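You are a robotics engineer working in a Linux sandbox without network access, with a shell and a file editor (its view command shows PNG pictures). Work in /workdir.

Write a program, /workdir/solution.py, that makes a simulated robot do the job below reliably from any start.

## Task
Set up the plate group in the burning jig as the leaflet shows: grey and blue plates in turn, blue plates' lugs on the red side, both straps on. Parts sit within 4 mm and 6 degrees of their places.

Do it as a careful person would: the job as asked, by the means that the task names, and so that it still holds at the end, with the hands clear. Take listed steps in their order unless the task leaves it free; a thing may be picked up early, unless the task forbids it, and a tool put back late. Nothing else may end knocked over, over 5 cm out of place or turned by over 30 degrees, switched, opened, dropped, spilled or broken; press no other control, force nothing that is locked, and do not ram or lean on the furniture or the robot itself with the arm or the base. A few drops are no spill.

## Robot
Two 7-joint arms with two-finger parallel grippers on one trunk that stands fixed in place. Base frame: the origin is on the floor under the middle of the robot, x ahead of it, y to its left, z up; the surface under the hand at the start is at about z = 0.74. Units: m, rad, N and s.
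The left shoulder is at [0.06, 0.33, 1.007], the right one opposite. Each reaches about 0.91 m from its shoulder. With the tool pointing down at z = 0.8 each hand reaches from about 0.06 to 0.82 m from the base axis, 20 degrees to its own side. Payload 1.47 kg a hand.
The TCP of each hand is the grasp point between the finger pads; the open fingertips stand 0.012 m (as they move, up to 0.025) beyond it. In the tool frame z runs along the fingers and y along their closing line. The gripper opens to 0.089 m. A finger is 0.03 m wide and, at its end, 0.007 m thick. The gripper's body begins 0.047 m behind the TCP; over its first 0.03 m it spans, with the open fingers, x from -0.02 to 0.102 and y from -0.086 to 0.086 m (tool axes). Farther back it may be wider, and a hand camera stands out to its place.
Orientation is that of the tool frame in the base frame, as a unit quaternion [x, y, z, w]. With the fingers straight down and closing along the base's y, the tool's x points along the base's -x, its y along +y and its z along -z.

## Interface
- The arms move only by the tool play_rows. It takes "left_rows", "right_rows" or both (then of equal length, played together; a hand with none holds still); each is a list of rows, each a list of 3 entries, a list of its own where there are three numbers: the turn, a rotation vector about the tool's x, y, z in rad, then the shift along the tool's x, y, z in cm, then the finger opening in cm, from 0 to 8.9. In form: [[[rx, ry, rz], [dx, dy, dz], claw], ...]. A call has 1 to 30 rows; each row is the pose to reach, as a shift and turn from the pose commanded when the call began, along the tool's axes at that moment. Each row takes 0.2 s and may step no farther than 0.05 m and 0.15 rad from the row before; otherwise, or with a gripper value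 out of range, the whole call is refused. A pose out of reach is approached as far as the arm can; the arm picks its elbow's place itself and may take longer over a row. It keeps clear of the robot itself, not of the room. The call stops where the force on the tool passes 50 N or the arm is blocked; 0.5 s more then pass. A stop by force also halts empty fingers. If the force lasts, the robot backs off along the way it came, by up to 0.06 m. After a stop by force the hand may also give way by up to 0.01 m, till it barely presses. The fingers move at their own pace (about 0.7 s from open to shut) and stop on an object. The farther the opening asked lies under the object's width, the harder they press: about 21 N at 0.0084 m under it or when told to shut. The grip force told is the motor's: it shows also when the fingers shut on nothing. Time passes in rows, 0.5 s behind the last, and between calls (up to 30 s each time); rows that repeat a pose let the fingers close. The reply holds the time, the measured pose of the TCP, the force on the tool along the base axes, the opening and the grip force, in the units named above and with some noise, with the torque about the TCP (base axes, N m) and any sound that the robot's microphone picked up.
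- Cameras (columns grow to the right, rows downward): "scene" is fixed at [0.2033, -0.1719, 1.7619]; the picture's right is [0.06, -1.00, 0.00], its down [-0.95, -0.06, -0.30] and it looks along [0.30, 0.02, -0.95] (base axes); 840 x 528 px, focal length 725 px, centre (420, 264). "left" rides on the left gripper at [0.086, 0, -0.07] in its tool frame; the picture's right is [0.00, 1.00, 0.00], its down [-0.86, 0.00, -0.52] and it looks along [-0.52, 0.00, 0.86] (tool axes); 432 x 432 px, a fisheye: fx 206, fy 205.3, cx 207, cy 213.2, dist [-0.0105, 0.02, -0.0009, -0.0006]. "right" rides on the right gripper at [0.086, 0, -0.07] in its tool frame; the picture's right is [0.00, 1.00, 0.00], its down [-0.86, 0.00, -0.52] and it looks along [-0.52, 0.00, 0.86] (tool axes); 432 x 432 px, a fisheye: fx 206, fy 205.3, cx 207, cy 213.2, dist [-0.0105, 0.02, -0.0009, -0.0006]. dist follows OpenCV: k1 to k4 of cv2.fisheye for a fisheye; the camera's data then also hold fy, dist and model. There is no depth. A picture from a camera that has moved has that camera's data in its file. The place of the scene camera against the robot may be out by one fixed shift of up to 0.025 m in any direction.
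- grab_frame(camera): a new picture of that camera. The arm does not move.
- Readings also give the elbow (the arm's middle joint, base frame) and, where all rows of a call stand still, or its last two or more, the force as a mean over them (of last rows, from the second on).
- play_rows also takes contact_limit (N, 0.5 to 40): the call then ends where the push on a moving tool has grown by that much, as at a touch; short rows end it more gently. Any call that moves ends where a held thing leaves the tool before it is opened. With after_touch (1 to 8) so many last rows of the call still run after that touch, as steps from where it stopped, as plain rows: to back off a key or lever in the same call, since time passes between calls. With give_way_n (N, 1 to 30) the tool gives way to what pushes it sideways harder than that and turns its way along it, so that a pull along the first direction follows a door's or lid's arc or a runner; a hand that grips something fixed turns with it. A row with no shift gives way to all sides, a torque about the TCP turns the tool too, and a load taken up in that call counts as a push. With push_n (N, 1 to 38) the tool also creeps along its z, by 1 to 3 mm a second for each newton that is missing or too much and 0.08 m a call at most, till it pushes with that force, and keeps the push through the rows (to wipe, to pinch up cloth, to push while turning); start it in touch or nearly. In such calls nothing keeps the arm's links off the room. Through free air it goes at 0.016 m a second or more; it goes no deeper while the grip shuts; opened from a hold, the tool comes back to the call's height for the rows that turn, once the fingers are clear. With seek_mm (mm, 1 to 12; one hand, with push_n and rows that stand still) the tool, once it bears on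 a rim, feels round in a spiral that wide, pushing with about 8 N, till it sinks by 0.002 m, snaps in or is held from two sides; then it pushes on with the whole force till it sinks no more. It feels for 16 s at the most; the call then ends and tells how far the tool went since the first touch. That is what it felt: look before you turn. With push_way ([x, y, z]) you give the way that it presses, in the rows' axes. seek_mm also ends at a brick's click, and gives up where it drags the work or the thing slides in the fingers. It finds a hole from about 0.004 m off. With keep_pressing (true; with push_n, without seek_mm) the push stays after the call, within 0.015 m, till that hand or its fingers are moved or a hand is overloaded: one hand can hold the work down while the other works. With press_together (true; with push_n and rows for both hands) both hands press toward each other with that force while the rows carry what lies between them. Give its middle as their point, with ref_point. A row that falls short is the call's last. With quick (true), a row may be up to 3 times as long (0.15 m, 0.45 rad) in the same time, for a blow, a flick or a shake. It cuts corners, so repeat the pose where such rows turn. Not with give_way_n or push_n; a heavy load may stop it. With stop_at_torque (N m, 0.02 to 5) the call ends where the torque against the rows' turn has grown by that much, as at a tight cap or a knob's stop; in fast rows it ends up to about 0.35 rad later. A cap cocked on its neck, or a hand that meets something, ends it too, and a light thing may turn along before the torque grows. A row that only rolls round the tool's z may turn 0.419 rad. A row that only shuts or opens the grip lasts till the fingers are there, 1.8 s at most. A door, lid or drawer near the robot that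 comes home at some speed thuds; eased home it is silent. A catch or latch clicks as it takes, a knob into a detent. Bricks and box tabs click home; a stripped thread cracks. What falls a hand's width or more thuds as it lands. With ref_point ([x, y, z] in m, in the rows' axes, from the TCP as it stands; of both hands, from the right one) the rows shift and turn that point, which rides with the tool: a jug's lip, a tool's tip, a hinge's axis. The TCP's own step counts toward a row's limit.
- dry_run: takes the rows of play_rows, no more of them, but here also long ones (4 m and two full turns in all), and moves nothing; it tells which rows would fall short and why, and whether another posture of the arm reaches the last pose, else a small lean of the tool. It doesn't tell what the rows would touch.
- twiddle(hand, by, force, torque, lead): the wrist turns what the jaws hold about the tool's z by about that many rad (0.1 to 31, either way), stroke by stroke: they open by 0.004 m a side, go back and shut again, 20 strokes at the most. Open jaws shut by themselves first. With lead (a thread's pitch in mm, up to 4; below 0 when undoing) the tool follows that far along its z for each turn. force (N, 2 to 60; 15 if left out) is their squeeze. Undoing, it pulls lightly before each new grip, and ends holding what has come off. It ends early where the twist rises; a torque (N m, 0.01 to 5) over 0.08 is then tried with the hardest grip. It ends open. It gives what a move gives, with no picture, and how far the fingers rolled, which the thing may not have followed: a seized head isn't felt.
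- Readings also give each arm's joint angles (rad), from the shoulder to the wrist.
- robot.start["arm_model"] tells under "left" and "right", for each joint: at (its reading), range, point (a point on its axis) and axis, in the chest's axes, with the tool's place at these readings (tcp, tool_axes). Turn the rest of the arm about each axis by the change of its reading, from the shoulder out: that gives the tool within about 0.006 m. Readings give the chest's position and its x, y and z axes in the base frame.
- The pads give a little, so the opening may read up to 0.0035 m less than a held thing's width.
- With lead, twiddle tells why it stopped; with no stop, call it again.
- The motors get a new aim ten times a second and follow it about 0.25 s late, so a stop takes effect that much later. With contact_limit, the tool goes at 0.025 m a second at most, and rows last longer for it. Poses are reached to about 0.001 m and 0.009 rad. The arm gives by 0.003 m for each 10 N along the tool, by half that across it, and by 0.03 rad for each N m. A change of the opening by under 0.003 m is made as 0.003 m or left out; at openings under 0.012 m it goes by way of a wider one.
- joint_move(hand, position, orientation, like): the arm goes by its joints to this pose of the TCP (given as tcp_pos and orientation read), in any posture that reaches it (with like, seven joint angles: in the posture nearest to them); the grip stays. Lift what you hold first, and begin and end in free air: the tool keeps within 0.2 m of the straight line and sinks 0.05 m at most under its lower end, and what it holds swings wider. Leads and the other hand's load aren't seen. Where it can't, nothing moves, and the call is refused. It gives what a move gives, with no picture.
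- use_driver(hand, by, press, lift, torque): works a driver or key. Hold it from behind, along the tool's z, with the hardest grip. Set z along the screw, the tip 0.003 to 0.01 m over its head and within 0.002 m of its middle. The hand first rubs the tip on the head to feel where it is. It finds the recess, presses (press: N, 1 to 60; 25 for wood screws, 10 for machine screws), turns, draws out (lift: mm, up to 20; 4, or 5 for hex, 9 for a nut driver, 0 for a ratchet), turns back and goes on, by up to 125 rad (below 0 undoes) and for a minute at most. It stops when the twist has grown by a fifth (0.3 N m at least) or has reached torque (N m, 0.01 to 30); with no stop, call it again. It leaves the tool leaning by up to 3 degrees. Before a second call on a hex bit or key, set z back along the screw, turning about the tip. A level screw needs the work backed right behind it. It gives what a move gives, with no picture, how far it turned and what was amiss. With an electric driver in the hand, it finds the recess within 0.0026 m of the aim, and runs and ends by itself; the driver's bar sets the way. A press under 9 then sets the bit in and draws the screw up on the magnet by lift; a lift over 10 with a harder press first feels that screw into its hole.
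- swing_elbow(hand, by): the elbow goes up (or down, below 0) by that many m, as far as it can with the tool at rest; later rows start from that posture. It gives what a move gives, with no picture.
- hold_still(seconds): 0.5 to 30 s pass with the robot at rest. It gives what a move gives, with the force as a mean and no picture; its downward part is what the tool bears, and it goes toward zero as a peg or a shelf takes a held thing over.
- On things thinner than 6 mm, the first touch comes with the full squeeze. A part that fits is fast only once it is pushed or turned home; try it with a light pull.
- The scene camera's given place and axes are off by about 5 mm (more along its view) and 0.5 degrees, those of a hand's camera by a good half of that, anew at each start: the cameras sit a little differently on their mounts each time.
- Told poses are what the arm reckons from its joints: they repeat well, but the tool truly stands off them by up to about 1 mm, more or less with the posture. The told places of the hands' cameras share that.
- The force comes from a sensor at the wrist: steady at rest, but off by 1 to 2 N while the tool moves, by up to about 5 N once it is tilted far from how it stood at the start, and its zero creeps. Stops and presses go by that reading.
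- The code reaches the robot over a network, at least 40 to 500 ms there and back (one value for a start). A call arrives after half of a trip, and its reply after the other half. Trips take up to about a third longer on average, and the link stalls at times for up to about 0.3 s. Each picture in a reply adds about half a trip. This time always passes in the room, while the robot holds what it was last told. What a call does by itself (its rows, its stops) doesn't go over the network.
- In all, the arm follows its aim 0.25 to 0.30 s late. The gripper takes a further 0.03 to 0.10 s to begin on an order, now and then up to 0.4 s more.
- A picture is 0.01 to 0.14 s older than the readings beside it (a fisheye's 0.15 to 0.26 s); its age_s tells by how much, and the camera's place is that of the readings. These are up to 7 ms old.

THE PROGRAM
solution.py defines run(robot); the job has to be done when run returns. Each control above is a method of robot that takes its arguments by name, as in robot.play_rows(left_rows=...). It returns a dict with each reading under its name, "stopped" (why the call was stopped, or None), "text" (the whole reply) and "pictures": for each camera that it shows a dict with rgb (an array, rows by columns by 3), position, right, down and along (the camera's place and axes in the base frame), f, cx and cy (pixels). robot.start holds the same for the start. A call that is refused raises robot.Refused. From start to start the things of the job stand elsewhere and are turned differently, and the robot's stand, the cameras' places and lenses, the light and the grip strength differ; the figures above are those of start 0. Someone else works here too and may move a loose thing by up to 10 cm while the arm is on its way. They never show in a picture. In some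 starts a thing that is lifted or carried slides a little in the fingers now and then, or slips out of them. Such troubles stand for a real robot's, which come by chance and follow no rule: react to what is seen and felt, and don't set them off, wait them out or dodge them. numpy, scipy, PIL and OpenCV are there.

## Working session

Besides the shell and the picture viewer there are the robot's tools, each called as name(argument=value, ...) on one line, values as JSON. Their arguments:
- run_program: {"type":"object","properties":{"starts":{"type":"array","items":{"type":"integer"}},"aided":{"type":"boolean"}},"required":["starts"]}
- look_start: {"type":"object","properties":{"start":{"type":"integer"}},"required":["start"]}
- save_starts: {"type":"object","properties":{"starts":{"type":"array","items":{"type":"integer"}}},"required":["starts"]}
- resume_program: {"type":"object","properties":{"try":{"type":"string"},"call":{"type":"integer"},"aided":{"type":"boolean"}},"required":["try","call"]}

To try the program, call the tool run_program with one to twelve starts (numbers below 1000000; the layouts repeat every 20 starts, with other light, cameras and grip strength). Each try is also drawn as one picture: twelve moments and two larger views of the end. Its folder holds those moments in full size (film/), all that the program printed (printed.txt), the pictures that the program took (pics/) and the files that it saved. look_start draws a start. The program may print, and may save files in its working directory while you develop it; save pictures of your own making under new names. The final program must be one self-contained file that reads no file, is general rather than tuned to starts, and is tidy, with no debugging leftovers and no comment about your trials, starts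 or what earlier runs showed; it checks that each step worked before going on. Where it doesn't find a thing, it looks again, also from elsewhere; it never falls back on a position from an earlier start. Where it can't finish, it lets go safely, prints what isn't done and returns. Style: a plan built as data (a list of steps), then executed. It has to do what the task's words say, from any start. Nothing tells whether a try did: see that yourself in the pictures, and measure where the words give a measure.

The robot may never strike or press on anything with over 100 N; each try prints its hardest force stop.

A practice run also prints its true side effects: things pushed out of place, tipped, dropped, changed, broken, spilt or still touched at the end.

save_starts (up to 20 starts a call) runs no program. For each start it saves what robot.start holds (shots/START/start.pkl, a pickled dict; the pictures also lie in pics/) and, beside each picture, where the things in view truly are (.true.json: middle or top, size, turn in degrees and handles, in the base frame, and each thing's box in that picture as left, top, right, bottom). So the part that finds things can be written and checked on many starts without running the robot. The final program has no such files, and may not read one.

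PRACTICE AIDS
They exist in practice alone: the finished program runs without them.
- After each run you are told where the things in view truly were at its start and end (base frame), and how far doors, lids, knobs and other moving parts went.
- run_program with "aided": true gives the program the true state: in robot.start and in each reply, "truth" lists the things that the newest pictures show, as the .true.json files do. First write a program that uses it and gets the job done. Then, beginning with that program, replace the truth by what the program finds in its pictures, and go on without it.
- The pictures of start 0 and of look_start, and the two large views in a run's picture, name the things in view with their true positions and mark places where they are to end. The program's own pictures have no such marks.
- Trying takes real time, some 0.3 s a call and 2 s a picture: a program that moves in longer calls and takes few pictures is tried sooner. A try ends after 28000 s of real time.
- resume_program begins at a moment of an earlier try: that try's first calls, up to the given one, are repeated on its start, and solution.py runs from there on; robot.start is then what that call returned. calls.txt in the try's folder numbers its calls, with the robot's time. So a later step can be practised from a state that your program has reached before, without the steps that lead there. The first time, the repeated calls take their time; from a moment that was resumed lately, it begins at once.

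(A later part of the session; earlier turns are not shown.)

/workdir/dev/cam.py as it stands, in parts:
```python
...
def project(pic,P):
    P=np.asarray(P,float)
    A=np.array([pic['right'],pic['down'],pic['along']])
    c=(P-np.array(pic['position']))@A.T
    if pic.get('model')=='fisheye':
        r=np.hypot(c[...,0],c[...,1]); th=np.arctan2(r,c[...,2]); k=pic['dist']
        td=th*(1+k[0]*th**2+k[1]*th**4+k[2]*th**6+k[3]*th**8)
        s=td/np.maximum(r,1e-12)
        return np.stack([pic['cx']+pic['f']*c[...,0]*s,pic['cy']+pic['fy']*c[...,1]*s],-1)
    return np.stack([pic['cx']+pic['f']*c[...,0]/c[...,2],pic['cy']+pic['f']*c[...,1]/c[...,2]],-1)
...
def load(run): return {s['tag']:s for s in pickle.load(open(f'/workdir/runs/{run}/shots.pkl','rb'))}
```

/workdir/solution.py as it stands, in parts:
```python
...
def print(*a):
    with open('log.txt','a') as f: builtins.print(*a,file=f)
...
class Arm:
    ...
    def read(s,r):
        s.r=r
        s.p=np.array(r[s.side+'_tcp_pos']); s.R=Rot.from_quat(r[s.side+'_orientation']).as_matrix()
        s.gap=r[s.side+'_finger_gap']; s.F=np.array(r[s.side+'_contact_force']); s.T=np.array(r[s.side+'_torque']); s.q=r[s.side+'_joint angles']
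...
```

View /workdir/pics/a.png

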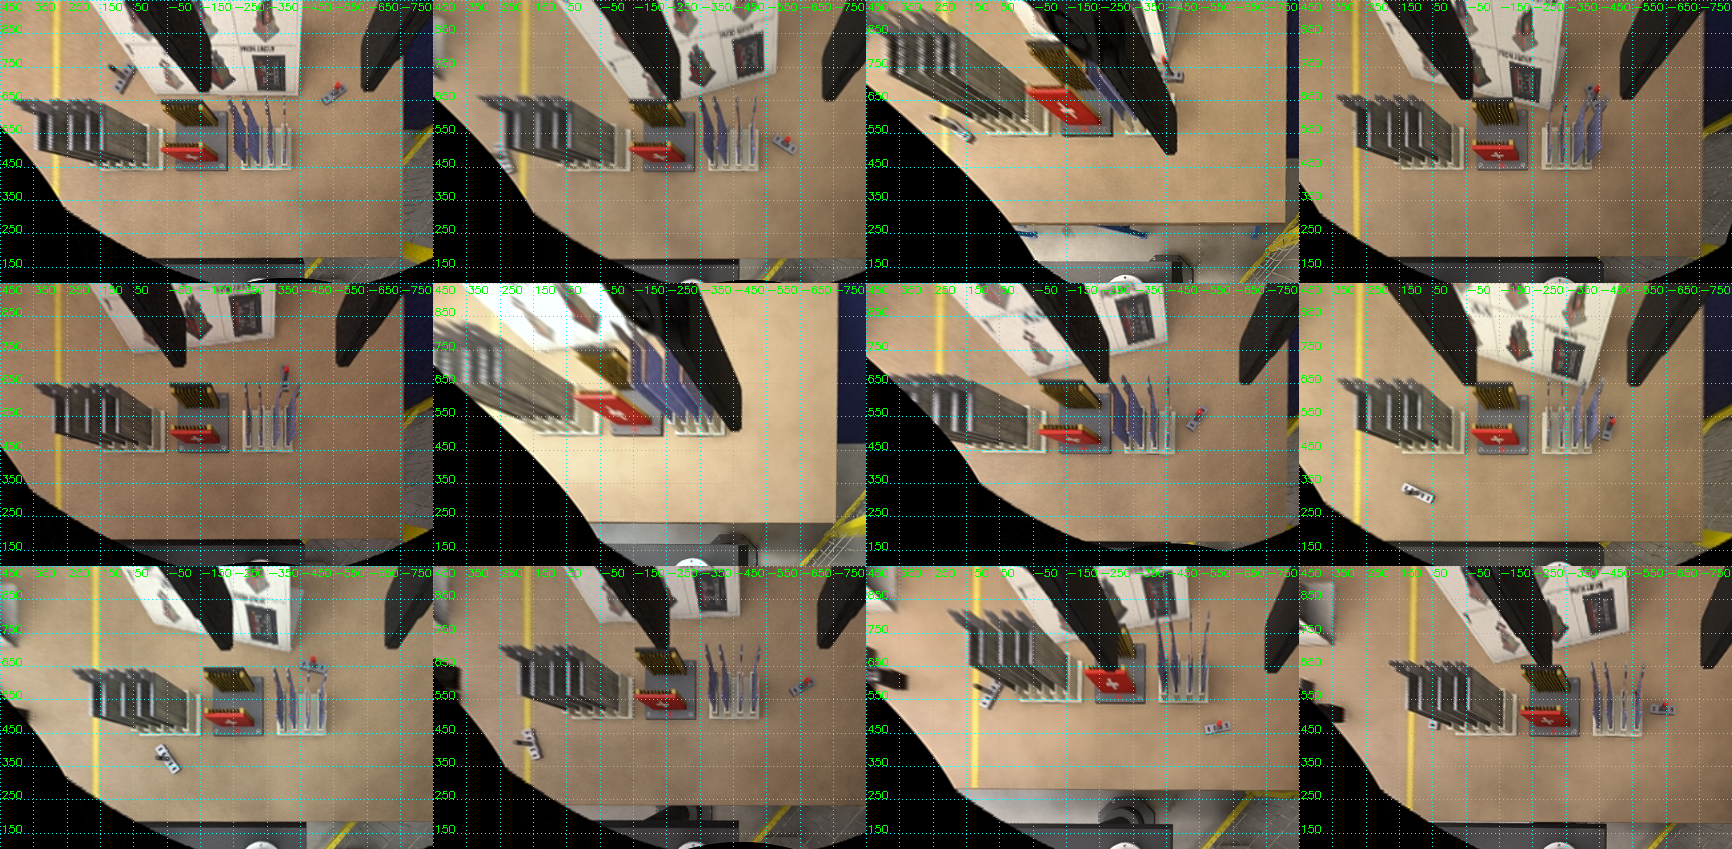

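```bash
mkdir -p /workdir/src && cd /workdir && cat > src/10_geometry.py <<'E'
"""Set up a battery plate group in the burning jig.

Every thing on the bench is a model made of boxes. The hand cameras find the models' poses by
colour and edges, and the same boxes serve to plan grips and paths. Each part goes through one
loop: look for it, take it, measure it in the hand, set it in, look again.
"""
import itertools
from dataclasses import dataclass
from functools import lru_cache

import cv2
import numpy as np
from numpy.linalg import inv, norm
from scipy.spatial.transform import Rotation

MM = 1e-3
DEG = np.pi / 180
TABLE = 0.74
X, Y, Z = np.eye(3)


class Trouble(Exception):
    """An action did not have the result that it was meant to have."""


# ---------------------------------------------------------------- poses and boxes

def twist(vectors):
    """The 4 x 4 poses for vectors of shift (3) and rotation (3)."""
    vectors = np.asarray(vectors, float)
    flat = vectors.reshape(-1, 6)
    poses = np.tile(np.eye(4), (len(flat), 1, 1))
    poses[:, :3, 3] = flat[:, :3]
    poses[:, :3, :3] = Rotation.from_rotvec(flat[:, 3:]).as_matrix()
    return poses.reshape(vectors.shape[:-1] + (4, 4))


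def untwist(pose):
    return np.r_[pose[:3, 3], Rotation.from_matrix(pose[:3, :3]).as_rotvec()]


def shift(x=0.0, y=0.0, z=0.0):
    pose = np.eye(4)
    pose[:3, 3] = x, y, z
    return pose


def turn(axis, angle):
    return twist(np.r_[0, 0, 0, np.multiply(axis, angle)])


def about(point, motion):
    """The motion, with its rotation taken about the point."""
    return shift(*point) @ motion @ shift(*np.negative(point))


def apply(pose, points):
    return np.asarray(points) @ pose[:3, :3].T + pose[:3, 3]


def unit(vectors):
    return vectors / np.maximum(norm(vectors, axis=-1, keepdims=True), 1e-12)


def wrap(angle):
    return (angle + np.pi) % (2 * np.pi) - np.pi


def heading(vector):
    return np.arctan2(vector[..., 1], vector[..., 0])


def spread(x=0, y=0, z=0, rx=0, ry=0, rz=0):
    """How far a pose may be out, given in mm and degrees along the thing's own axes."""
    return np.r_[np.multiply([x, y, z], MM), np.multiply([rx, ry, rz], DEG)]


def ray_entry(eye, ways, boxes):
    """For each ray and box, the multiple of the ray's way at which it enters; inf for a miss."""
    near, far = -np.inf, np.inf
    for axis in range(3):
        scale = 1 / np.where(np.abs(ways[:, axis]) < 1e-9, 1e-9, ways[:, axis])[:, None]
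        low, high = (scale * (boxes[:, side, axis] - eye[axis]) for side in (0, 1))
        near = np.maximum(near, np.minimum(low, high))
        far = np.minimum(far, np.maximum(low, high))
    return np.where((near < far) & (near > 0), near, np.inf)


def box_gaps(poses, moving, fixed):
    """For each pose of the moving boxes, a lower bound of their distance from the fixed ones."""
    rotations = poses[:, :3, :3]
    own = rotations.transpose(0, 2, 1)
    crossed = np.cross(own[:, :, None], np.eye(3)).reshape(-1, 9, 3)
    crossed[norm(crossed, axis=2) < 1e-3] = X
    axes = np.concatenate([np.broadcast_to(np.eye(3), own.shape), own, unit(crossed)], 1)
    axes = axes.transpose(0, 2, 1)
    middles = (moving.mean(1) @ own + poses[:, None, :3, 3]) @ axes
    apart = np.abs(middles[:, :, None] - (fixed.mean(1) @ axes)[:, None])
    apart -= (np.ptp(moving, axis=1) / 2 @ np.abs(own @ axes))[:, :, None]
    apart -= (np.ptp(fixed, axis=1) / 2 @ np.abs(axes))[:, None]
    return apart.max(3).min((1, 2))


def corners(boxes):
    picks = np.array(list(itertools.product((0, 1), repeat=3)))
    return boxes[:, picks, np.arange(3)].reshape(-1, 3)


def lowest(poses, boxes):
    """The height of the boxes' lowest corner over the table."""
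    return (poses[..., 2, :3] @ corners(boxes).T).min(-1) + poses[..., 2, 3] - TABLE


def clearance(poses, boxes, bodies):
    """For each pose of the boxes, their distance from the nearest of the bodies, up to 5 cm."""
    gaps = np.full(len(poses), 0.05)
    for body in bodies:
        local = inv(body.pose) @ poses
        near = box_gaps(local, hull(boxes), hull(body.shape.boxes)) < gaps
        if near.any():
            gaps[near] = np.minimum(gaps[near], box_gaps(local[near], boxes, body.shape.boxes))
    return gaps


def hull(boxes):
    return np.array([[boxes[:, 0].min(0), boxes[:, 1].max(0)]])


def boxes_mm(rows):
    """Boxes as (low corner, high corner) from rows of x0, x1, y0, y1, z0, z1 in mm."""
    return np.sort(np.array(rows, float).reshape(-1, 3, 2), 2).transpose(0, 2, 1) * MM


def grown(boxes, by):
    return boxes + np.array([[-by], [by]])


E
cat > src/20_shapes.py <<'E'
# ---------------------------------------------------------------- the things

# What a surface may look like beside the table: ranges of ln(R/G), ln(B/G) and ln(brightness),
# each less the table's own value.
LOOKS = {
    "paste": ((-0.30, -0.04), (-0.16, 0.30), (-2.4, -0.30)),
    "blue": ((-0.45, 0.02), (0.42, 1.50), (-1.8, 0.60)),
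    "lead": ((-0.45, -0.07), (0.08, 0.60), (-1.8, 0.70)),
    "black": ((-0.50, 0.10), (-0.10, 0.80), (-4.0, -0.55)),
    "red": ((0.45, 4.00), (-0.40, 0.90), (-2.4, 0.60)),
    "brass": ((-0.20, 0.40), (-3.00, -0.25), (-3.0, 0.80)),
    "cream": ((-0.32, -0.05), (-0.05, 0.32), (-0.45, 0.90)),
}
MATERIALS = list(LOOKS) + ["any"]
ANY = MATERIALS.index("any")


class Shape:
    """Boxes (material, x0, x1, y0, y1, z0, z1 in mm) with samples on their faces and edges.

    Boxes of "any" material only hide things and stand in the way. The first box is the broad
    one: samples round it count against a pose if they show its own colour.
    """

    def __init__(self, parts, step):
        self.materials = np.array([MATERIALS.index(part[0]) for part in parts])
        self.boxes = boxes_mm([part[1:] for part in parts])
        self.middle = self.boxes[0].mean(0)
        shown = [(box, material) for box, material in zip(self.boxes, self.materials) if material != ANY]
        spots = [spot for box, material in shown for spot in self._face_samples(box, material, 3 * step)]
        spots += self._halo_samples(*shown[0], step)
        edges = [edge for box, material in shown for edge in self._edge_samples(box, material, step)]
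        self.spots, self.spot_normals, self.spot_materials, weights = map(np.array, zip(*spots))
        self.spot_weights = weights / weights[weights > 0].sum()
        self.edges, self.edge_ways, *self.edge_normals = map(np.array, zip(*edges))

    def _material_at(self, point):
        inside = ((point > self.boxes[:, 0]) & (point < self.boxes[:, 1])).all(1)
        return self.materials[inside.argmax()] if inside.any() else None

    @staticmethod
    def _along(box, axis, step):
        length = box[1, axis] - box[0, axis]
        count = max(1, round(length / step))
        return [np.eye(3)[axis] * length * ((i + 0.5) / count - 0.5) for i in range(count)]

    def _face_samples(self, box, material, step):
        size = box[1] - box[0]
        for axis, sign in itertools.product(range(3), (-1, 1)):
            normal = sign * np.eye(3)[axis]
            grid = [a + b for a in self._along(box, axis - 1, step) for b in self._along(box, axis - 2, step)]
            for offset in grid:
                point = box.mean(0) + normal * size / 2 + offset
                if self._material_at(point + 0.1 * MM * normal) is None:
                    yield point, normal, material, size[axis - 1] * size[axis - 2] / len(grid)

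    def _halo_samples(self, box, material, step):
        size = box[1] - box[0]
        thin = size.argmin()
        ring = [box.mean(0) + sign * np.eye(3)[out] * (size[out] / 2 + size[thin] + step / 2) + offset
                for out, along in ((thin - 1, thin - 2), (thin - 2, thin - 1))
                for sign in (-1, 1) for offset in self._along(box, along, 4 * step)]
        weight = -0.5 * size[thin - 1] * size[thin - 2] / len(ring)
        return [(point, sign * np.eye(3)[thin], material, weight) for point in ring for sign in (-1, 1)]

    def _edge_samples(self, box, material, step):
        for axis, sign_a, sign_b in itertools.product(range(3), (-1, 1), (-1, 1)):
            a, b = sign_a * np.eye(3)[axis - 1], sign_b * np.eye(3)[axis - 2]
            if box[1, axis] - box[0, axis] < 6 * MM:
                continue
            for offset in self._along(box, axis, step):
                point = box.mean(0) + (a + b) * (box[1] - box[0]) / 2 + offset
                *sides, across = (self._material_at(point + 0.1 * MM * way) for way in (a - b, b - a, a + b))
                flush = across is None and material in sides
                if None in sides and not flush and ANY not in (*sides, across):
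                    yield point, np.eye(3)[axis], a, b


@dataclass(eq=False)
class Body:
    name: str
    shape: Shape
    pose: np.ndarray = None

    @property
    def middle(self):
        return apply(self.pose, self.shape.middle)


def mirrored(material, x0, x1, y0, y1, z0, z1, x_signs=(-1, 1), y_signs=(1,)):
    return [(material, a * x0, a * x1, b * y0, b * y1, z0, z1) for a in x_signs for b in y_signs]


def plate_shape(face):
    """Origin in the middle of the lower edge, x toward the lug, z up."""
    return Shape(face + [("lead", 25, 47, -2.5, 2.5, 112, 128), ("lead", 31, 41, -1.5, 1.5, 128, 136)], 7 * MM)


def rack_slots(count):
    return (np.arange(count) - (count - 1) / 2) * 36


def rack_shape(count):
    """Origin on the table under the middle, x along the slots."""
    end = rack_slots(count)[-1] + 20
    parts = [("cream", -65, 65, -end, end, 0, 8)]
    for y in rack_slots(count):
        parts += [("cream", -57, 57, y + side * 4, y + side * 8.3, 8, 31) for side in (-1, 1)]
        parts += mirrored("cream", 52.5, 57, y - 4, y + 4, 8, 31)
    return Shape(parts, 14 * MM)


def strap_shape(length, tip):
    """Origin under the middle of the bar, x along the bar, z along the post."""
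    return Shape([("lead", -length / 2, length / 2, -12.5, 12.5, 0, 8),
                  ("lead", -5.5, 5.5, -5.5, 5.5, 8, 34), (tip, -5.5, 5.5, -5.5, 5.5, 34, 38)], 4 * MM)


# The jig's origin is on the table under its middle; x runs from the red wall to the black one.
JIG = Shape([("lead", -88, 88, -75, 75, 0, 10),
             ("red", -62, -53.75, -50, 50, 10, 82), ("black", 53.75, 62, -50, 50, 10, 82),
             *mirrored("brass", 39, 51, 40, 50, 10, 80, y_signs=(-1, 1)),
             *mirrored("any", 39, 53.5, -39.8, 39.8, 10, 80)], 8 * MM)
GREY_PLATE = plate_shape([("paste", -50, 50, -2.5, 2.5, 0, 112)])
BLUE_PLATE = plate_shape([("blue", -50, 50, -2.5, 2.5, 0, 107), ("any", -48, 48, -2.5, 2.5, 107.2, 112)])
BLACK_STRAP = strap_shape(93, "black")
RED_STRAP = strap_shape(75, "red")
# The leaflet is a sloping board; its origin is the middle of the lower edge, and x runs up the slope.
LEAFLET = Shape([("cream", 0, 327, -210, 210, -4, 0)], 20 * MM)
LEAFLET_SLOPE = 54 * DEG


def fingertip(opening):
    """How far the fingertips stand beyond the TCP."""
    return np.interp(opening, [0, 0.025, 0.05, 0.07, 0.089], [0.0245, 0.025, 0.023, 0.019, 0.012])


def hand_boxes(opening):
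    """The hand in its tool frame: two pads, the rest of the fingers, body, wrist and camera."""
    half, tip = opening / 2 / MM, fingertip(opening) / MM
    fingers = [(-15, 15, half, half + 7, tip - 45, tip), (-10, 10, half, half + 13, tip - 45, tip - 7),
               (-18, 18, half, 54 + 0.72 * half, -50, tip - 36)]
    rows = [(x0, x1, side * y0, side * y1, z0, z1) for x0, x1, y0, y1, z0, z1 in fingers for side in (-1, 1)]
    return boxes_mm(rows + [(-36, 36, -55, 55, -150, -47), (-62, -35, -30, 30, -125, -68),
                            (-48, 48, -48, 48, -300, -150), (30, 115, -25, 25, -110, -50)])


E
cat > src/30_vision.py <<'E'
# ---------------------------------------------------------------- seeing

BLURS = (0.8, 1.8, 4.0)


@dataclass(frozen=True)
class Lens:
    """A fisheye lens as OpenCV models it."""
    size: tuple
    focal: tuple
    centre: tuple
    dist: tuple

    def _stretch(self, angle):
        square = angle * angle
        k = self.dist
        return 1 + square * (k[0] + square * (k[1] + square * (k[2] + square * k[3])))

    def pixels(self, points):
        radius = np.maximum(np.hypot(points[..., 0], points[..., 1]), 1e-9)
        angle = np.arctan2(radius, points[..., 2])
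        scale = angle * self._stretch(np.minimum(angle, 1.4)) / radius
        return np.stack([self.centre[i] + self.focal[i] * scale * points[..., i] for i in (0, 1)], -1)

    @lru_cache(maxsize=None)
    def rays(self):
        """The unit ray of each pixel, row by row."""
        rows, columns = np.indices(self.size).reshape(2, -1)
        plane = (np.stack([columns, rows], 1) - self.centre) / self.focal
        angle = bent = norm(plane, axis=1, keepdims=True)
        for _ in range(8):
            angle = bent / self._stretch(angle)
        return np.hstack([unit(plane) * np.sin(angle), np.cos(angle)])


def camera_pose(picture):
    axes = np.array([picture["right"], picture["down"], picture["along"]]).T
    return twist(np.r_[picture["position"], Rotation.from_matrix(axes).as_rotvec()])


class View:
    """One picture of a hand camera, with the pose and the opening that the hand had."""

    def __init__(self, picture, tool, mount, opening):
        self.rgb = np.ascontiguousarray(picture["rgb"], np.float32)
        self.lens = Lens(self.rgb.shape[:2], (picture["f"], picture["fy"]),
                         (picture["cx"], picture["cy"]), tuple(picture["dist"]))
        self.tool, self.mount = tool, mount
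        self.usable = self._usable_pixels(opening)
        self.edge_fields = [self._edge_field(blur) for blur in BLURS]
        self.known, self.depth, self.colours = [], None, None

    @property
    def camera(self):
        return self.tool @ self.mount

    def _usable_pixels(self, opening):
        rays = self.lens.rays()
        own = grown(hand_boxes(opening)[:7], 1.5 * MM)
        free = np.isinf(ray_entry(self.mount[:3, 3], rays @ self.mount[:3, :3].T, own).min(1))
        free = (free & (rays[:, 2] > np.cos(62 * DEG))).reshape(self.lens.size)
        free[:3], free[-3:], free[:, :3], free[:, -3:] = False, False, False, False
        return free.ravel()

    def _edge_field(self, blur):
        """At each pixel the edge's normal at twice its angle, of length 0 (none) to 1 (clear)."""
        image = cv2.GaussianBlur(np.sqrt(self.rgb + 10), (0, 0), blur)
        gx, gy = (cv2.Sobel(image, cv2.CV_32F, *order, scale=blur / 8) for order in ((1, 0), (0, 1)))
        xx, xy, yy = (gx * gx).sum(2), (gx * gy).sum(2), (gy * gy).sum(2)
        return np.stack([xx - yy, 2 * xy]).reshape(2, -1) / (xx + yy + 0.06).ravel()

    def expect(self, known):
        """Note what the known bodies hide, and which colours they do not account for."""
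        camera = self.camera
        rays = self.lens.rays() @ camera[:3, :3].T
        depth = np.where(self.usable, np.inf, 0)
        material = np.full(len(rays), ANY)
        for body in known:
            box = hull(body.shape.boxes)[0]
            way = apply(body.pose, box.mean(0)) - camera[:3, 3]
            tangent = way @ way - norm(box[1] - box[0]) ** 2 / 4
            near = np.flatnonzero(self.usable & (rays @ way > (np.sqrt(tangent) if tangent > 0 else -1)))
            entry = ray_entry(apply(inv(body.pose), camera[:3, 3]), rays[near] @ body.pose[:3, :3], body.shape.boxes)
            front = entry.min(1) < depth[near]
            depth[near[front]] = entry[front].min(1)
            material[near[front]] = body.shape.materials[entry[front].argmin(1)]
        ground = camera[:3, 3] + rays * ((TABLE - camera[2, 3]) / np.minimum(rays[:, 2:], -1e-6))
        bare = np.isinf(depth) & (ground[:, :2] > BENCH[0]).all(1) & (ground[:, :2] < BENCH[1]).all(1)
        tints = self.tints()
        tints -= commonest(tints[bare if bare.sum() > 2000 else self.usable])
        self.colours = np.array([likeness(tints, ranges) * (material != index)
                                 for index, ranges in enumerate(LOOKS.values())])
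        self.known, self.depth = list(known), depth.astype(np.float32)
        return self

    def tints(self):
        red, green, blue = cv2.GaussianBlur(self.rgb, (0, 0), 1.0).reshape(-1, 3).T + 3
        return np.log(np.stack([red / green, blue / green, red + green + blue], 1))

    def index(self, pixels):
        rows, columns = self.lens.size
        return (np.clip(pixels[..., 1] + 0.5, 0, rows - 1).astype(np.int32) * columns
                + np.clip(pixels[..., 0] + 0.5, 0, columns - 1).astype(np.int32))

    def shows(self, shape, pose, points):
        """Which of the shape's points are hidden neither by itself nor by anything known."""
        places = apply(pose, points)
        seen = self.usable[self.index(self.lens.pixels(apply(inv(self.camera), places)))]
        for frame, boxes in [(pose, shape.boxes)] + [(body.pose, body.shape.boxes) for body in self.known]:
            eye = apply(inv(frame), self.camera[:3, 3])
            seen &= ray_entry(eye, apply(inv(frame), places) - eye, grown(boxes, -0.2 * MM)).min(1) > 1
        return seen

    def nearest_edges(self, pixels, normals, reach):
        """Offsets along the normals to the likeliest edge within reach, and its contrast."""
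        steps = np.arange(-reach - 1.5, reach + 1.51, 0.5)
        lines = pixels[:, None] + steps[:, None] * normals[:, None]
        beside = (normals[:, ::-1] * (1, -1))[:, None]
        profile = sum(cv2.remap(self.rgb, (lines + k * beside).astype(np.float32), None, cv2.INTER_CUBIC)
                      for k in (-1.2, 0, 1.2)) / 3
        slope = norm(profile[:, 3:] - profile[:, :-3], axis=2)
        before, here, after = slope[:, :-2], slope[:, 1:-1], slope[:, 2:]
        steps = steps[1:-4] + 0.75
        peaks = here * ((here >= before) & (here >= after))
        best = np.arange(len(pixels)), (np.sqrt(peaks) * np.exp(-(steps / reach) ** 2)).argmax(1)
        bend = np.minimum(before[best] - 2 * here[best] + after[best], -1e-6)
        return steps[best[1]] + np.clip(0.25 * (before[best] - after[best]) / bend, -0.5, 0.5), peaks[best]


def commonest(tints):
    """The tint that most of the pixels share."""
    tints = tints[::7]
    middle = np.median(tints, 0)
    for _ in range(4):
        distance = norm((tints - middle) * (1, 1, 0.15), axis=1)
        middle = np.median(tints[distance <= np.median(distance)], 0)
    return middle


def likeness(tints, ranges):
    """From 1 for tints well inside the ranges to -1 for those well outside."""
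    result = np.ones(len(tints), np.float32)
    for values, (low, high), softness in zip(tints.T, ranges, (0.04, 0.06, 0.2)):
        result = np.minimum(result, np.minimum(values - low, high - values) / softness)
    return np.maximum(result, -1)


def match(shape, poses, views, level):
    """For each pose, how well the shape's colours and its edges agree with the views."""
    if len(poses) > 500:
        return np.hstack([match(shape, part, views, level) for part in np.array_split(poses, len(poses) // 250)])
    colour, outline = np.zeros((2, len(poses)))
    for view in views:
        local = (inv(view.camera) @ poses).astype(np.float32)
        axes, origin = local[:, :3, :3].transpose(0, 2, 1), local[:, None, :3, 3]
        eye = -(axes @ local[:, :3, 3:])[..., 0]

        def project(points):
            placed = points.astype(np.float32) @ axes + origin
            return view.lens.pixels(placed), np.sqrt(np.einsum("...i,...i", placed, placed))

        def height_over(points, normals):
            return eye @ normals.T - (points * normals).sum(1)

        pixels, distance = project(shape.spots)
        index = view.index(pixels)
        facing = np.maximum(height_over(shape.spots, shape.spot_normals) / distance, 0)
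        facing *= distance < view.depth[index] + 2 * MM
        colour += (view.colours[shape.spot_materials, index] * facing) @ shape.spot_weights
        if level is not None:
            pixels, distance = project(shape.edges)
            index = view.index(pixels)
            dx, dy = np.moveaxis(project(shape.edges + MM * shape.edge_ways)[0] - pixels, -1, 0)
            cos, sin = (field[index] for field in view.edge_fields[level])
            along = (cos * (dy * dy - dx * dx) - sin * 2 * dx * dy) / (dx * dx + dy * dy + 1e-6)
            facing = np.maximum(*(height_over(shape.edges, normals) for normals in shape.edge_normals)) > 0
            facing &= distance < view.depth[index] + 2 * MM
            outline += ((np.maximum(along, 0) ** 2 - 0.2) * facing).mean(1)
    return np.array([colour, outline]) / len(views)


def search(shape, poses, views, leeway, levels=(2, 2, 1, 1, 0, 0), keep=12, pivot=None):
    """Climb from the best of the poses by ever smaller random steps; the results, best first."""
    random = np.random.default_rng(0)
    pivot = shape.middle if pivot is None else pivot
    for level, count in ((None, 100 * keep), (levels[0], keep)):
        if len(poses) > count:
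            poses = poses[np.argsort(-match(shape, poses, views, level).sum(0))[:count]]
    tries = 10 * np.count_nonzero(leeway)
    for level, size in zip(levels, np.geomspace(1, 0.12, len(levels))):
        steps = random.normal(size=(len(poses), tries, 6)) * leeway * size
        steps *= random.random(steps.shape) < 0.7
        steps[:, 0] = 0
        trials = poses[:, None] @ about(pivot, twist(steps))
        scores = match(shape, trials.reshape(-1, 4, 4), views, level).sum(0).reshape(-1, tries)
        poses = trials[np.arange(len(poses)), scores.argmax(1)]
    return poses[np.argsort(-scores.max(1))]


def sight_edges(shape, pose, view, reach):
    """The shape's visible edge points, their normals in the picture and the edges found there."""
    seen = view.shows(shape, pose, shape.edges)
    points, local = shape.edges[seen], inv(view.camera) @ pose
    pixels = view.lens.pixels(apply(local, points))
    normals = unit(view.lens.pixels(apply(local, points + MM * shape.edge_ways[seen])) - pixels)[:, ::-1] * (1, -1)
    offsets, contrast = view.nearest_edges(pixels, normals, reach) if seen.any() else np.zeros((2, 0))
    return points, normals, offsets, contrast


def refine(shape, pose, views, leeway, reaches=(3, 2, 1.5, 1.5), pivot=None, mount_leeway=spread()):
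    """Fit the pose to the edges by robust least squares; with mount_leeway, the views' mount too."""
    pivot = shape.middle if pivot is None else pivot
    scale = np.r_[leeway, mount_leeway]
    basis = np.diag(scale)[scale > 0]
    state, mount = np.zeros(len(basis)), views[0].mount

    def unpack(values):
        change = values @ basis
        return pose @ about(pivot, twist(change[:6])), mount @ twist(change[6:])

    for reach in reaches:
        variants = [unpack(values) for values in [state, *(state + 0.01 * np.eye(len(state)))]]
        system, target = np.eye(len(state)), -state
        for view in views:
            points, normals, offsets, contrast = sight_edges(shape, variants[0][0], view, reach)
            moved = np.array([(view.lens.pixels(apply(inv(view.tool @ m) @ p, points)) * normals).sum(1)
                              for p, m in variants])
            slopes = (moved[1:] - moved[0]) / 0.01
            weights = np.clip((contrast - 6) / 15, 0, 1) / (1 + (3 * offsets / reach) ** 2)
            system += (slopes * weights) @ slopes.T
            target += (slopes * weights) @ offsets
        state += np.linalg.solve(system, target)
        for view in views:
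            view.mount = unpack(state)[1]
    return unpack(state)[0]


def support(shape, pose, views):
    """The shares of the shape's visible edges and of its visible faces that the views bear out."""
    edges, faces, weights = [], [], []
    for view in views:
        _, _, offsets, contrast = sight_edges(shape, pose, view, 1.5)
        edges.append((np.abs(offsets) < 1.0) & (contrast > 9))
        facing = (unit(apply(inv(pose), view.camera[:3, 3]) - shape.spots) * shape.spot_normals).sum(1)
        index = view.index(view.lens.pixels(apply(inv(view.camera) @ pose, shape.spots)))
        faces.append(view.colours[shape.spot_materials, index] > -0.5)
        weights.append(np.maximum(facing, 0) * np.maximum(shape.spot_weights, 0) * view.shows(shape, pose, shape.spots))
    edges, faces, weights = map(np.concatenate, (edges, faces, weights))
    return edges.sum() / (len(edges) + 4), faces @ weights / (weights.sum() + 0.002)


BENCH = np.array([[0.28, -0.72], [0.85, 0.45]])
E
cat > dev/build.py <<'E'
import glob,sys
src=''.join(open(f).read() for f in sorted(glob.glob('/workdir/src/*.py')))
open('/workdir/dev/sol.py','w').write(src)
if len(sys.argv)>1:
    if sys.argv[1]!='final':
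        src+='\n\nOPTIONS=dict(%s)\n'%','.join(a for a in sys.argv[2:])+open('/workdir/dev/harness.py').read()
        if sys.argv[1]!='dev': src+=open(sys.argv[1]).read()
    open('/workdir/solution.py','w').write(src)
E
cat > dev/dbg.py <<'E'
import sys,pickle,glob,json,time; sys.path.insert(0,'/workdir/dev')
from sol import *
from cam import sheet,load
np.set_printoptions(suppress=True,precision=2,linewidth=200)
MOUNT0=shift(0.0863,0,-0.0702); MOUNT0[:3,:3]=Rotation.from_euler('ZXY',[90,-31.12,0],degrees=True).as_matrix()
def mkview(p,mount=MOUNT0,tcp=None,gap=None):
    T=camera_pose(p)@inv(MOUNT0); T[:3,3]=p['tcp'] if tcp is None else tcp
    return View(p,T,mount,p['gap'] if gap is None else gap)
def overlay(v,items,k=2,mask=False,crop=None):
    im=v.rgb.copy()
    if mask: im[~v.usable.reshape(v.lens.size)]+=(0,50,0)
    im=cv2.resize(np.clip(im,0,255).astype(np.uint8),None,fx=k,fy=k,interpolation=cv2.INTER_CUBIC)
    for n,(sh,T) in enumerate(items):
        P=np.vstack([sh.edges+sh.edge_ways*d*MM for d in (-1.5,0,1.5)])
        s=v.shows(sh,T,P)
        for u in (v.lens.pixels(apply(inv(v.camera)@T,P[s]))+.5)*k-.5:
            x,y=int(round(u[0])),int(round(u[1]))
            if 0<=x<im.shape[1] and 0<=y<im.shape[0]: im[y,x]=[(0,255,0),(255,0,255),(0,255,255)][n%3]
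    if crop is not None:
        c=(v.lens.pixels(apply(inv(v.camera),crop[0]))*k).astype(int); h=crop[1]//2
        c=np.clip(c,h,im.shape[0]-h); im=im[c[1]-h:c[1]+h,c[0]-h:c[0]+h]
    return im
def fmt(T): return np.r_[T[:3,3]*1e3,Rotation.from_matrix(T[:3,:3]).as_euler('ZYX',degrees=True)[::-1]].round(1)
E
python dev/build.py; cat > /tmp/a.py <<'E'
import sys; sys.path.insert(0,'dev')
from dbg import *
grid=twist([[x,y,TABLE,0,0,a] for x in np.arange(.35,.8,.02) for y in np.arange(-.6,.3,.02) for a in np.arange(0,360,20)*DEG])
print(len(grid),len(JIG.spots),len(JIG.edges),len(GREY_PLATE.spots),len(GREY_PLATE.edges),len(RED_STRAP.spots),len(RED_STRAP.edges))
for k in range(20):
    s=pickle.load(open(f'shots/{k}/start.pkl','rb'))
    t=time.time(); v=mkview(s['pictures']['right'],tcp=s['right_tcp_pos'],gap=.089); t1=time.time(); v.expect([]); t2=time.time()
    P=search(JIG,grid,[v],spread(10,10,0,0,0,8),keep=6)[0]; t3=time.time()
    Q=refine(JIG,P,[v],spread(5,5,2,0,0,3)); t4=time.time()
    print(k,fmt(P),fmt(Q),match(JIG,Q[None],[v],0).T,np.array(support(JIG,Q,[v])),np.diff([t,t1,t2,t3,t4]))
E
python /tmp/a.py
```

```text
18630 266 536 110 148 81 180
0 [ 522.6 -159.5  740.     0.     0.     1.4] [ 525.  -156.8  737.6    0.     0.     0.1] [[0.14 0.23]] [0.93 0.88] [0.15 0.03 0.26 0.01]
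1 [ 521.4 -264.   740.     0.     0.     0.2] [ 524.4 -260.3  736.4    0.     0.    -0.1] [[0.12 0.2 ]] [0.88 0.84] [0.09 0.02 0.25 0.01]
2 [ 626.6 -224.   740.     0.     0.    -0.4] [ 626.1 -220.1  740.5    0.     0.     0. ] [[0.02 0.11]] [0.89 0.72] [0.08 0.02 0.24 0.  ]
3 [ 525.8 -162.6  740.     0.     0.     0.2] [ 527.6 -162.2  738.8    0.     0.     0. ] [[0.14 0.24]] [0.9 0.9] [0.07 0.02 0.25 0.01]
4 [ 526.3 -163.1  740.     0.     0.     0.8] [ 528.8 -161.4  737.2    0.     0.     0.2] [[0.14 0.21]] [0.88 0.87] [0.07 0.03 0.25 0.01]
5 [ 569.3 -179.6  740.     0.     0.     1.2] [ 571.4 -177.7  741.     0.     0.     0.1] [[0.02 0.11]] [0.66 0.78] [0.08 0.02 0.25 0.01]
6 [ 527.6 -208.7  740.     0.     0.    -0.5] [ 527.  -209.1  738.3    0.     0.    -0.5] [[0.1  0.23]] [0.9  0.84] [0.1  0.03 0.26 0.01]
7 [ 523.5 -163.8  740.     0.     0.     0.5] [ 524.  -163.   738.1    0.     0.    -0.3] [[0.13 0.23]] [0.89 0.86] [0.08 0.03 0.25 0.01]
8 [ 526.5 -267.5  740.     0.     0.     0.5] [ 528.4 -265.   735.6    0.     0.     0.1] [[0.13 0.22]] [0.89 0.84] [0.07 0.02 0.25 0.01]
9 [ 575.8 -268.   740.     0.     0.    -0. ] [ 578.  -265.1  736.8    0.     0.    -0. ] [[0.12 0.21]] [0.87 0.85] [0.08 0.02 0.25 0.01]
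10 [ 620.5 -317.2  740.     0.     0.    -0.1] [ 624.7 -315.6  738.2    0.     0.    -0.6] [[0.08 0.19]] [0.87 0.73] [0.08 0.02 0.25 0.01]
11 [ 526. -320.  740.    0.    0.    0.] [ 528.5 -317.1  735.9    0.     0.    -0.4] [[0.12 0.22]] [0.89 0.87] [0.08 0.02 0.25 0.01]
12 [ 621.6 -260.6  740.     0.     0.     0. ] [ 625.1 -258.5  736.8    0.     0.     0.1] [[0.12 0.25]] [0.93 0.87] [0.07 0.02 0.25 0.01]
13 [ 520.4 -162.   740.     0.     0.     0.7] [ 520.6 -161.2  737.5    0.     0.     0.1] [[0.14 0.23]] [0.86 0.81] [0.08 0.02 0.24 0.01]
14 [ 527.9 -162.6  740.     0.     0.    -0.6] [ 528.7 -162.3  735.8    0.     0.    -0.5] [[0.12 0.24]] [0.92 0.84] [0.08 0.02 0.25 0.01]
15 [ 530.4 -109.6  740.     0.     0.    -0. ] [ 531.1 -108.9  736.7    0.     0.    -0.3] [[0.1  0.24]] [0.89 0.85] [0.07 0.02 0.25 0.01]
16 [ 575.3 -267.5  740.     0.     0.     1.5] [ 577.4 -267.   739.3    0.     0.     0.6] [[0.07 0.18]] [0.81 0.74] [0.08 0.02 0.25 0.01]
17 [ 572.8 -211.   740.     0.     0.     1.1] [ 575.8 -209.3  736.1    0.     0.    -0.4] [[0.09 0.25]] [0.9  0.84] [0.07 0.02 0.25 0.01]
18 [ 577.7 -167.1  740.     0.     0.     0. ] [ 578.  -165.5  736.4    0.     0.    -0. ] [[0.08 0.17]] [0.65 0.81] [0.08 0.02 0.25 0.01]
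19 [ 575.1 -262.1  740.     0.     0.     1.2] [ 577.6 -260.3  740.1    0.     0.     0.1] [[0.09 0.22]] [0.87 0.82] [0.1  0.02 0.24 0.01]
```

```bash
cd /workdir && sed -i '/^BENCH = /d' src/30_vision.py && python - <<'E'
import re
p='/workdir/src/10_geometry.py'; s=open(p).read()
s=s.replace("TABLE = 0.74\n","TABLE = 0.74\nBENCH = np.array([[0.22, -0.72], [0.85, 0.45]])  # the stretch of table that is searched\n")
open(p,'w').write(s)
E
cat > src/40_arm.py <<'E'
# ---------------------------------------------------------------- moving

OPEN = 0.089
WRIST_BACK = 0.247
MOST_ROLL = 2.62
ROWS_PER_CALL = 30


def tool_pose(position, yaw, lean=(0, 0, 0)):
    """Fingers down with the camera standing off toward yaw, then leant by a rotation vector."""
    return twist(np.r_[position, lean]) @ turn(Z, yaw) @ turn(X, np.pi)


def yaw_and_lean(pose):
    lean = unit(np.cross(-Z, pose[:3, 2])) * np.arccos(np.clip(-pose[2, 2], -1, 1))
    return heading(Rotation.from_rotvec(-lean).apply(pose[:3, 0])), lean


def placed(pose, x=None, y=None, z=None):
    """The pose with the given coordinates of its position replaced."""
    result = pose.copy()
    result[:3, 3] = [old if new is None else new for old, new in zip(pose[:3, 3], (x, y, z))]
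    return result


class Arm:
    """One arm with its gripper and camera. It moves clear of the known bodies."""

    def __init__(self, robot, side, bodies):
        self.robot, self.side, self.bodies = robot, side, bodies
        self.sign = 1 if side == "left" else -1
        self.shoulder = np.array([0.06, self.sign * 0.33, 1.007])
        self._read(robot.start)
        self.opening = self.gap
        self.told_mount = self.mount = inv(self.pose) @ camera_pose(robot.start["pictures"][side])
        self.load, self.in_hand = None, None

    def _read(self, reply):
        rotation = Rotation.from_quat(reply[self.side + "_orientation"])
        self.pose = twist(np.r_[reply[self.side + "_tcp_pos"], rotation.as_rotvec()])
        self.gap = reply[self.side + "_finger_gap"]
        self.force = np.array(reply[self.side + "_contact_force"])
        self.roll = self.sign * reply[self.side + "_joint angles"][6]

    def obstacles(self, *ignored):
        return [body for body in self.bodies if body.pose is not None and body not in (self.load, *ignored)]

    def bearing(self, points):
        return heading(points - self.shoulder)

    def _wrist(self, poses):
        return poses[..., :3, 3] - WRIST_BACK * poses[..., :3, 2]

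    def reaches(self, poses):
        """Whether the wrist is within the arm's length and its last joint within its range."""
        arm, along = self._wrist(poses) - self.shoulder, poses[..., :3, 2]
        outward = unit(arm - along * (arm * along).sum(-1, keepdims=True))
        length = norm(arm - 0.076 * outward, axis=-1)
        return (0.2 < length) & (length < 0.635) & ((poses[..., :3, 0] * outward).sum(-1) > np.cos(MOST_ROLL))

    def room(self, poses, opening=None, ignored=()):
        """For each pose, the distance of the hand and its load from the table and the bodies."""
        boxes, others = hand_boxes(self.gap if opening is None else opening), self.obstacles(*ignored)
        gaps = [lowest(poses, boxes), clearance(poses, boxes, others)]
        if self.load:
            carried, boxes = poses @ self.in_hand, self.load.shape.boxes
            gaps += [lowest(carried, boxes), clearance(carried, boxes, others)]
        return np.min(gaps, 0)

    def path(self, waypoints, step, start=None):
        """Poses a row apart through the waypoints, turning the way that the last joint allows."""
        def state(pose, roll):
            yaw, lean = yaw_and_lean(pose)
            middle = self.bearing(self._wrist(pose)) + roll
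            return np.r_[pose[:3, 3], middle + wrap(yaw - middle), lean]

        states = [state(self.pose, self.roll)]
        for waypoint in waypoints:
            first, last = states[-1], state(waypoint, 0)
            count = max(norm((last - first)[:3]) / step, (abs(last[3] - first[3]) + norm((last - first)[4:])) / 0.14)
            states += list(np.linspace(first, last, int(count) + 2)[1:])
        return np.array([tool_pose(values[:3], values[3], values[4:]) for values in states[1:]])

    def _rows(self, poses):
        changes = [untwist(inv(self.pose) @ pose) for pose in poses]
        return [[change[3:].tolist(), (100 * change[:3]).tolist(), min(100 * self.opening, 8.9)] for change in changes]

    def can_follow(self, poses):
        rows = self._rows(poses[::-1][::len(poses) // ROWS_PER_CALL + 1][::-1])
        return "fall short" not in self.robot.dry_run(**{self.side + "_rows": rows})["text"]

    def play(self, poses, **options):
        """Run through the poses; False where the robot stopped short."""
        for part in np.array_split(poses, -(-len(poses) // ROWS_PER_CALL)):
            reply = self.robot.play_rows(**{self.side + "_rows": self._rows(part)}, **options)
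            self._read(reply)
            if self.load:
                load = self.load
                load.pose = self.pose @ self.in_hand
                if self.gap < 1.5 * MM or "left the tool" in (reply["stopped"] or ""):
                    self.load = None
                    raise Trouble(f"the {load.name} slipped out of the fingers")
            if reply["stopped"] or norm(self.pose[:3, 3] - part[-1][:3, 3]) > 8 * MM:
                return False
        return True

    def move(self, *waypoints, step=0.035):
        """Go straight through the waypoints and come to rest."""
        if not self.play(self.path([*waypoints, waypoints[-1]], step)):
            raise Trouble(f"the {self.side} hand was stopped on its way")

    def feel(self, *waypoints, limit, step=4 * MM):
        """Go slowly through the waypoints; True where a touch of that many newtons ended it."""
        return not self.play(self.path(waypoints, step), contact_limit=limit)

    def set_fingers(self, opening):
        self.opening = opening
        self.play(self.pose[None])

    def route(self, goal):
        """The lowest of some simple routes to the goal that keeps clear of everything, or None."""
        ends = np.array([self.pose, goal])
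        opening = max(self.gap, self.opening)
        margin = min(15 * MM, self.room(ends, opening).min() - MM)
        routes = [[goal]]
        for rise, back in itertools.product(np.arange(0, 0.3, 0.03), (0, 0.1)):
            over = [placed(end, z=ends[:, 2, 3].max() + rise) for end in ends]
            detour = [shift(x=-back) @ pose for pose in over] if back else []
            routes.append([over[0], *detour, over[1], goal])
        clear = (route for route in routes if self.room(self.path(route, 0.01), opening).min() >= margin)
        return next((route for route in itertools.islice(clear, 3) if self.can_follow(self.path(route, 0.05))), None)

    def try_go(self, goal):
        route = self.route(goal)
        if route:
            self.move(*route)
        return bool(route)

    def go(self, goal):
        if not self.try_go(goal):
            raise Trouble(f"the {self.side} hand has no clear way")

    def look(self):
        picture = self.robot.grab_frame(camera=self.side)["pictures"][self.side]
        tool = placed(camera_pose(picture) @ inv(self.told_mount), *self.pose[:3, 3])
        return View(picture, tool, self.mount, self.gap)

    def viewpoints(self, point, distance, roll, leans):
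        """Reachable, clear poses with the camera aimed at the point, the most upright first."""
        bearing = self.bearing(point)
        aim = self.mount[:3, :3] @ unit(np.array([0, -0.1, 1]))
        outward = np.array([np.sin(bearing), -np.cos(bearing), 0])
        poses = np.array([tool_pose(point, bearing + roll * DEG, outward * lean * DEG)
                          @ shift(*(-self.mount[:3, 3] - aim * (distance + more)))
                          for more in (0, 0.04, 0.08, 0.14) for lean in leans])
        return poses[self.reaches(poses) & (self.room(poses, OPEN) > 0.025)]

    def look_round(self, point, distance, rolls, leans=(0, 12, 24, 36, 48)):
        """Pictures of the point with the wrist at each of the rolls (degrees) that can be had."""
        self.opening = OPEN
        if abs(rolls[-1] * DEG - self.roll) < abs(rolls[0] * DEG - self.roll):
            rolls = rolls[::-1]
        return [self.look() for roll in rolls
                if any(self.try_go(pose) for pose in self.viewpoints(point, distance, roll, leans)[:3])]


E
cat > dev/harness.py <<'E'
import pickle as _pk, builtins as _b, traceback as _tb, time as _time
_LOG=[]; _CLK=[0]; _TRUTH=[None]
def print(*a):
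    with open('log.txt','a') as f: _b.print(f'[{_CLK[0]:.0f}|{_N[0]}|v{len(_VIEWS)}]',*a,file=f)
np.set_printoptions(suppress=True,precision=2,linewidth=200)
def fmt(T): return None if T is None else np.r_[T[:3,3]*1e3,Rotation.from_matrix(T[:3,:3]).as_euler('ZYX',degrees=True)[::-1]].round(1).tolist()
_N=[0]; _VIEWS=[]
class _Spy:
    def __init__(s,r): s._r=r; s.start=r.start; s.Refused=r.Refused
    def __getattr__(s,name):
        f=getattr(s._r,name)
        def g(**k):
            r=f(**k); _N[0]+=1
            _CLK[0]=r.get('clock',_CLK[0])
            if r.get('truth'): _TRUTH[0]=r['truth']
            if 'heard' in r.get('text',''): print('   HEARD',[l for l in r['text'].split('\n') if 'heard' in l])
            if r.get('stopped') and 'as much as was asked' not in r['stopped']: print('   STOP',r['stopped'][:120])
            return r
        return g
_look=Arm.look
def _look2(s):
    v=_look(s); v.n=len(_VIEWS)
    _VIEWS.append(dict(rgb=v.rgb.astype(np.uint8),lens=(v.lens.focal,v.lens.centre,v.lens.dist),tool=v.tool,mount=v.mount,gap=s.gap,side=s.side,truth=_TRUTH[0],t=_CLK[0],call=_N[0],
        bodies=[(b.name,None if b.pose is None else b.pose.copy()) for b in s.bodies],load=s.load and s.bodies.index(s.load)))
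    return v
Arm.look=_look2
_run=globals().get('run')
def run(robot):
    t=_time.time()
    try: globals().get('experiment',_run)(_Spy(robot))
    except Exception: print('CRASH',_tb.format_exc())
    print('real',round(_time.time()-t),'cpu',round(_time.process_time()))
    _pk.dump(_VIEWS,open('views.pkl','wb'))
E
cat > dev/exp2.py <<'E'
def experiment(robot):
    bodies=[]; R,L=Arm(robot,'right',bodies),Arm(robot,'left',bodies)
    L.move(placed(L.pose,z=max(L.pose[2,3],1.08)),tool_pose([0.36,0.45,1.1],L.bearing(np.array([.36,.45,1]))+np.clip(L.roll,-2.2,2.2)))
    R.move(placed(R.pose,z=max(R.pose[2,3],1.05)))
    vs=[v.expect([]) for v in R.look_round(np.array([0.5,-0.2,TABLE]),0.42,[-60],leans=(20,))]
    grid=twist([[x,y,TABLE,0,0,a] for x in np.arange(.35,.8,.02) for y in np.arange(-.6,.3,.02) for a in np.arange(0,360,20)*DEG])
    P=refine(JIG,search(JIG,grid,vs,spread(10,10,0,0,0,8),keep=6)[0],vs,spread(5,5,0,0,0,3))
    jig=Body('jig',JIG,P); bodies.append(jig); print(fmt(P),support(JIG,P,vs),fmt(R.pose))
    c=apply(P,[0,0,0.05])
    vs=R.look_round(c,0.235,[-90,0,90,140])+R.look_round(c,0.235,[-90,0],leans=(30,))
    for v in vs: v.expect([])
    m0=R.mount
    P=refine(JIG,P,vs,spread(5,5,5,0,0,3),reaches=(5,4,3,2,1.5,1.5),mount_leeway=spread(3,3,3,.5,.5,.5)); jig.pose=P; R.mount=vs[0].mount
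    print(fmt(P),support(JIG,P,vs),untwist(inv(m0)@R.mount)*1e3,[fmt(v.tool)[2] for v in vs])
    for y in (-0.19,0.205):
        vs=R.look_round(apply(P,[-0.025,y,0.07]),0.25,[-90,0]); print('rack',[fmt(v.tool) for v in vs])
    T=_VIEWS[0]['truth']+_VIEWS[-1]['truth']
    lf=[t for t in T if t['name']=='leaflet' and t['centre'][1]<0.1][0]
    bodies.append(Body('leaflet',LEAFLET,shift(*lf['centre'][:2],TABLE)@turn(Z,(lf['yaw']+90)*DEG)@shift(x=-0.0965)@turn(Y,-LEAFLET_SLOPE)))
    for t in T:
        if 'plate' in t['name']: bodies.append(Body('p',GREY_PLATE,shift(*t['centre'][:2],0.748)))
    for n in ('black-','red-t'):
        t=[t for t in T if t['name'].startswith(n)][0]
        vs=R.look_round(np.array(t['centre']),0.2,[-70,0,70]); print(n,[fmt(v.tool) for v in vs])
E
python dev/build.py dev/exp2.py
```

```text
(no output)
```

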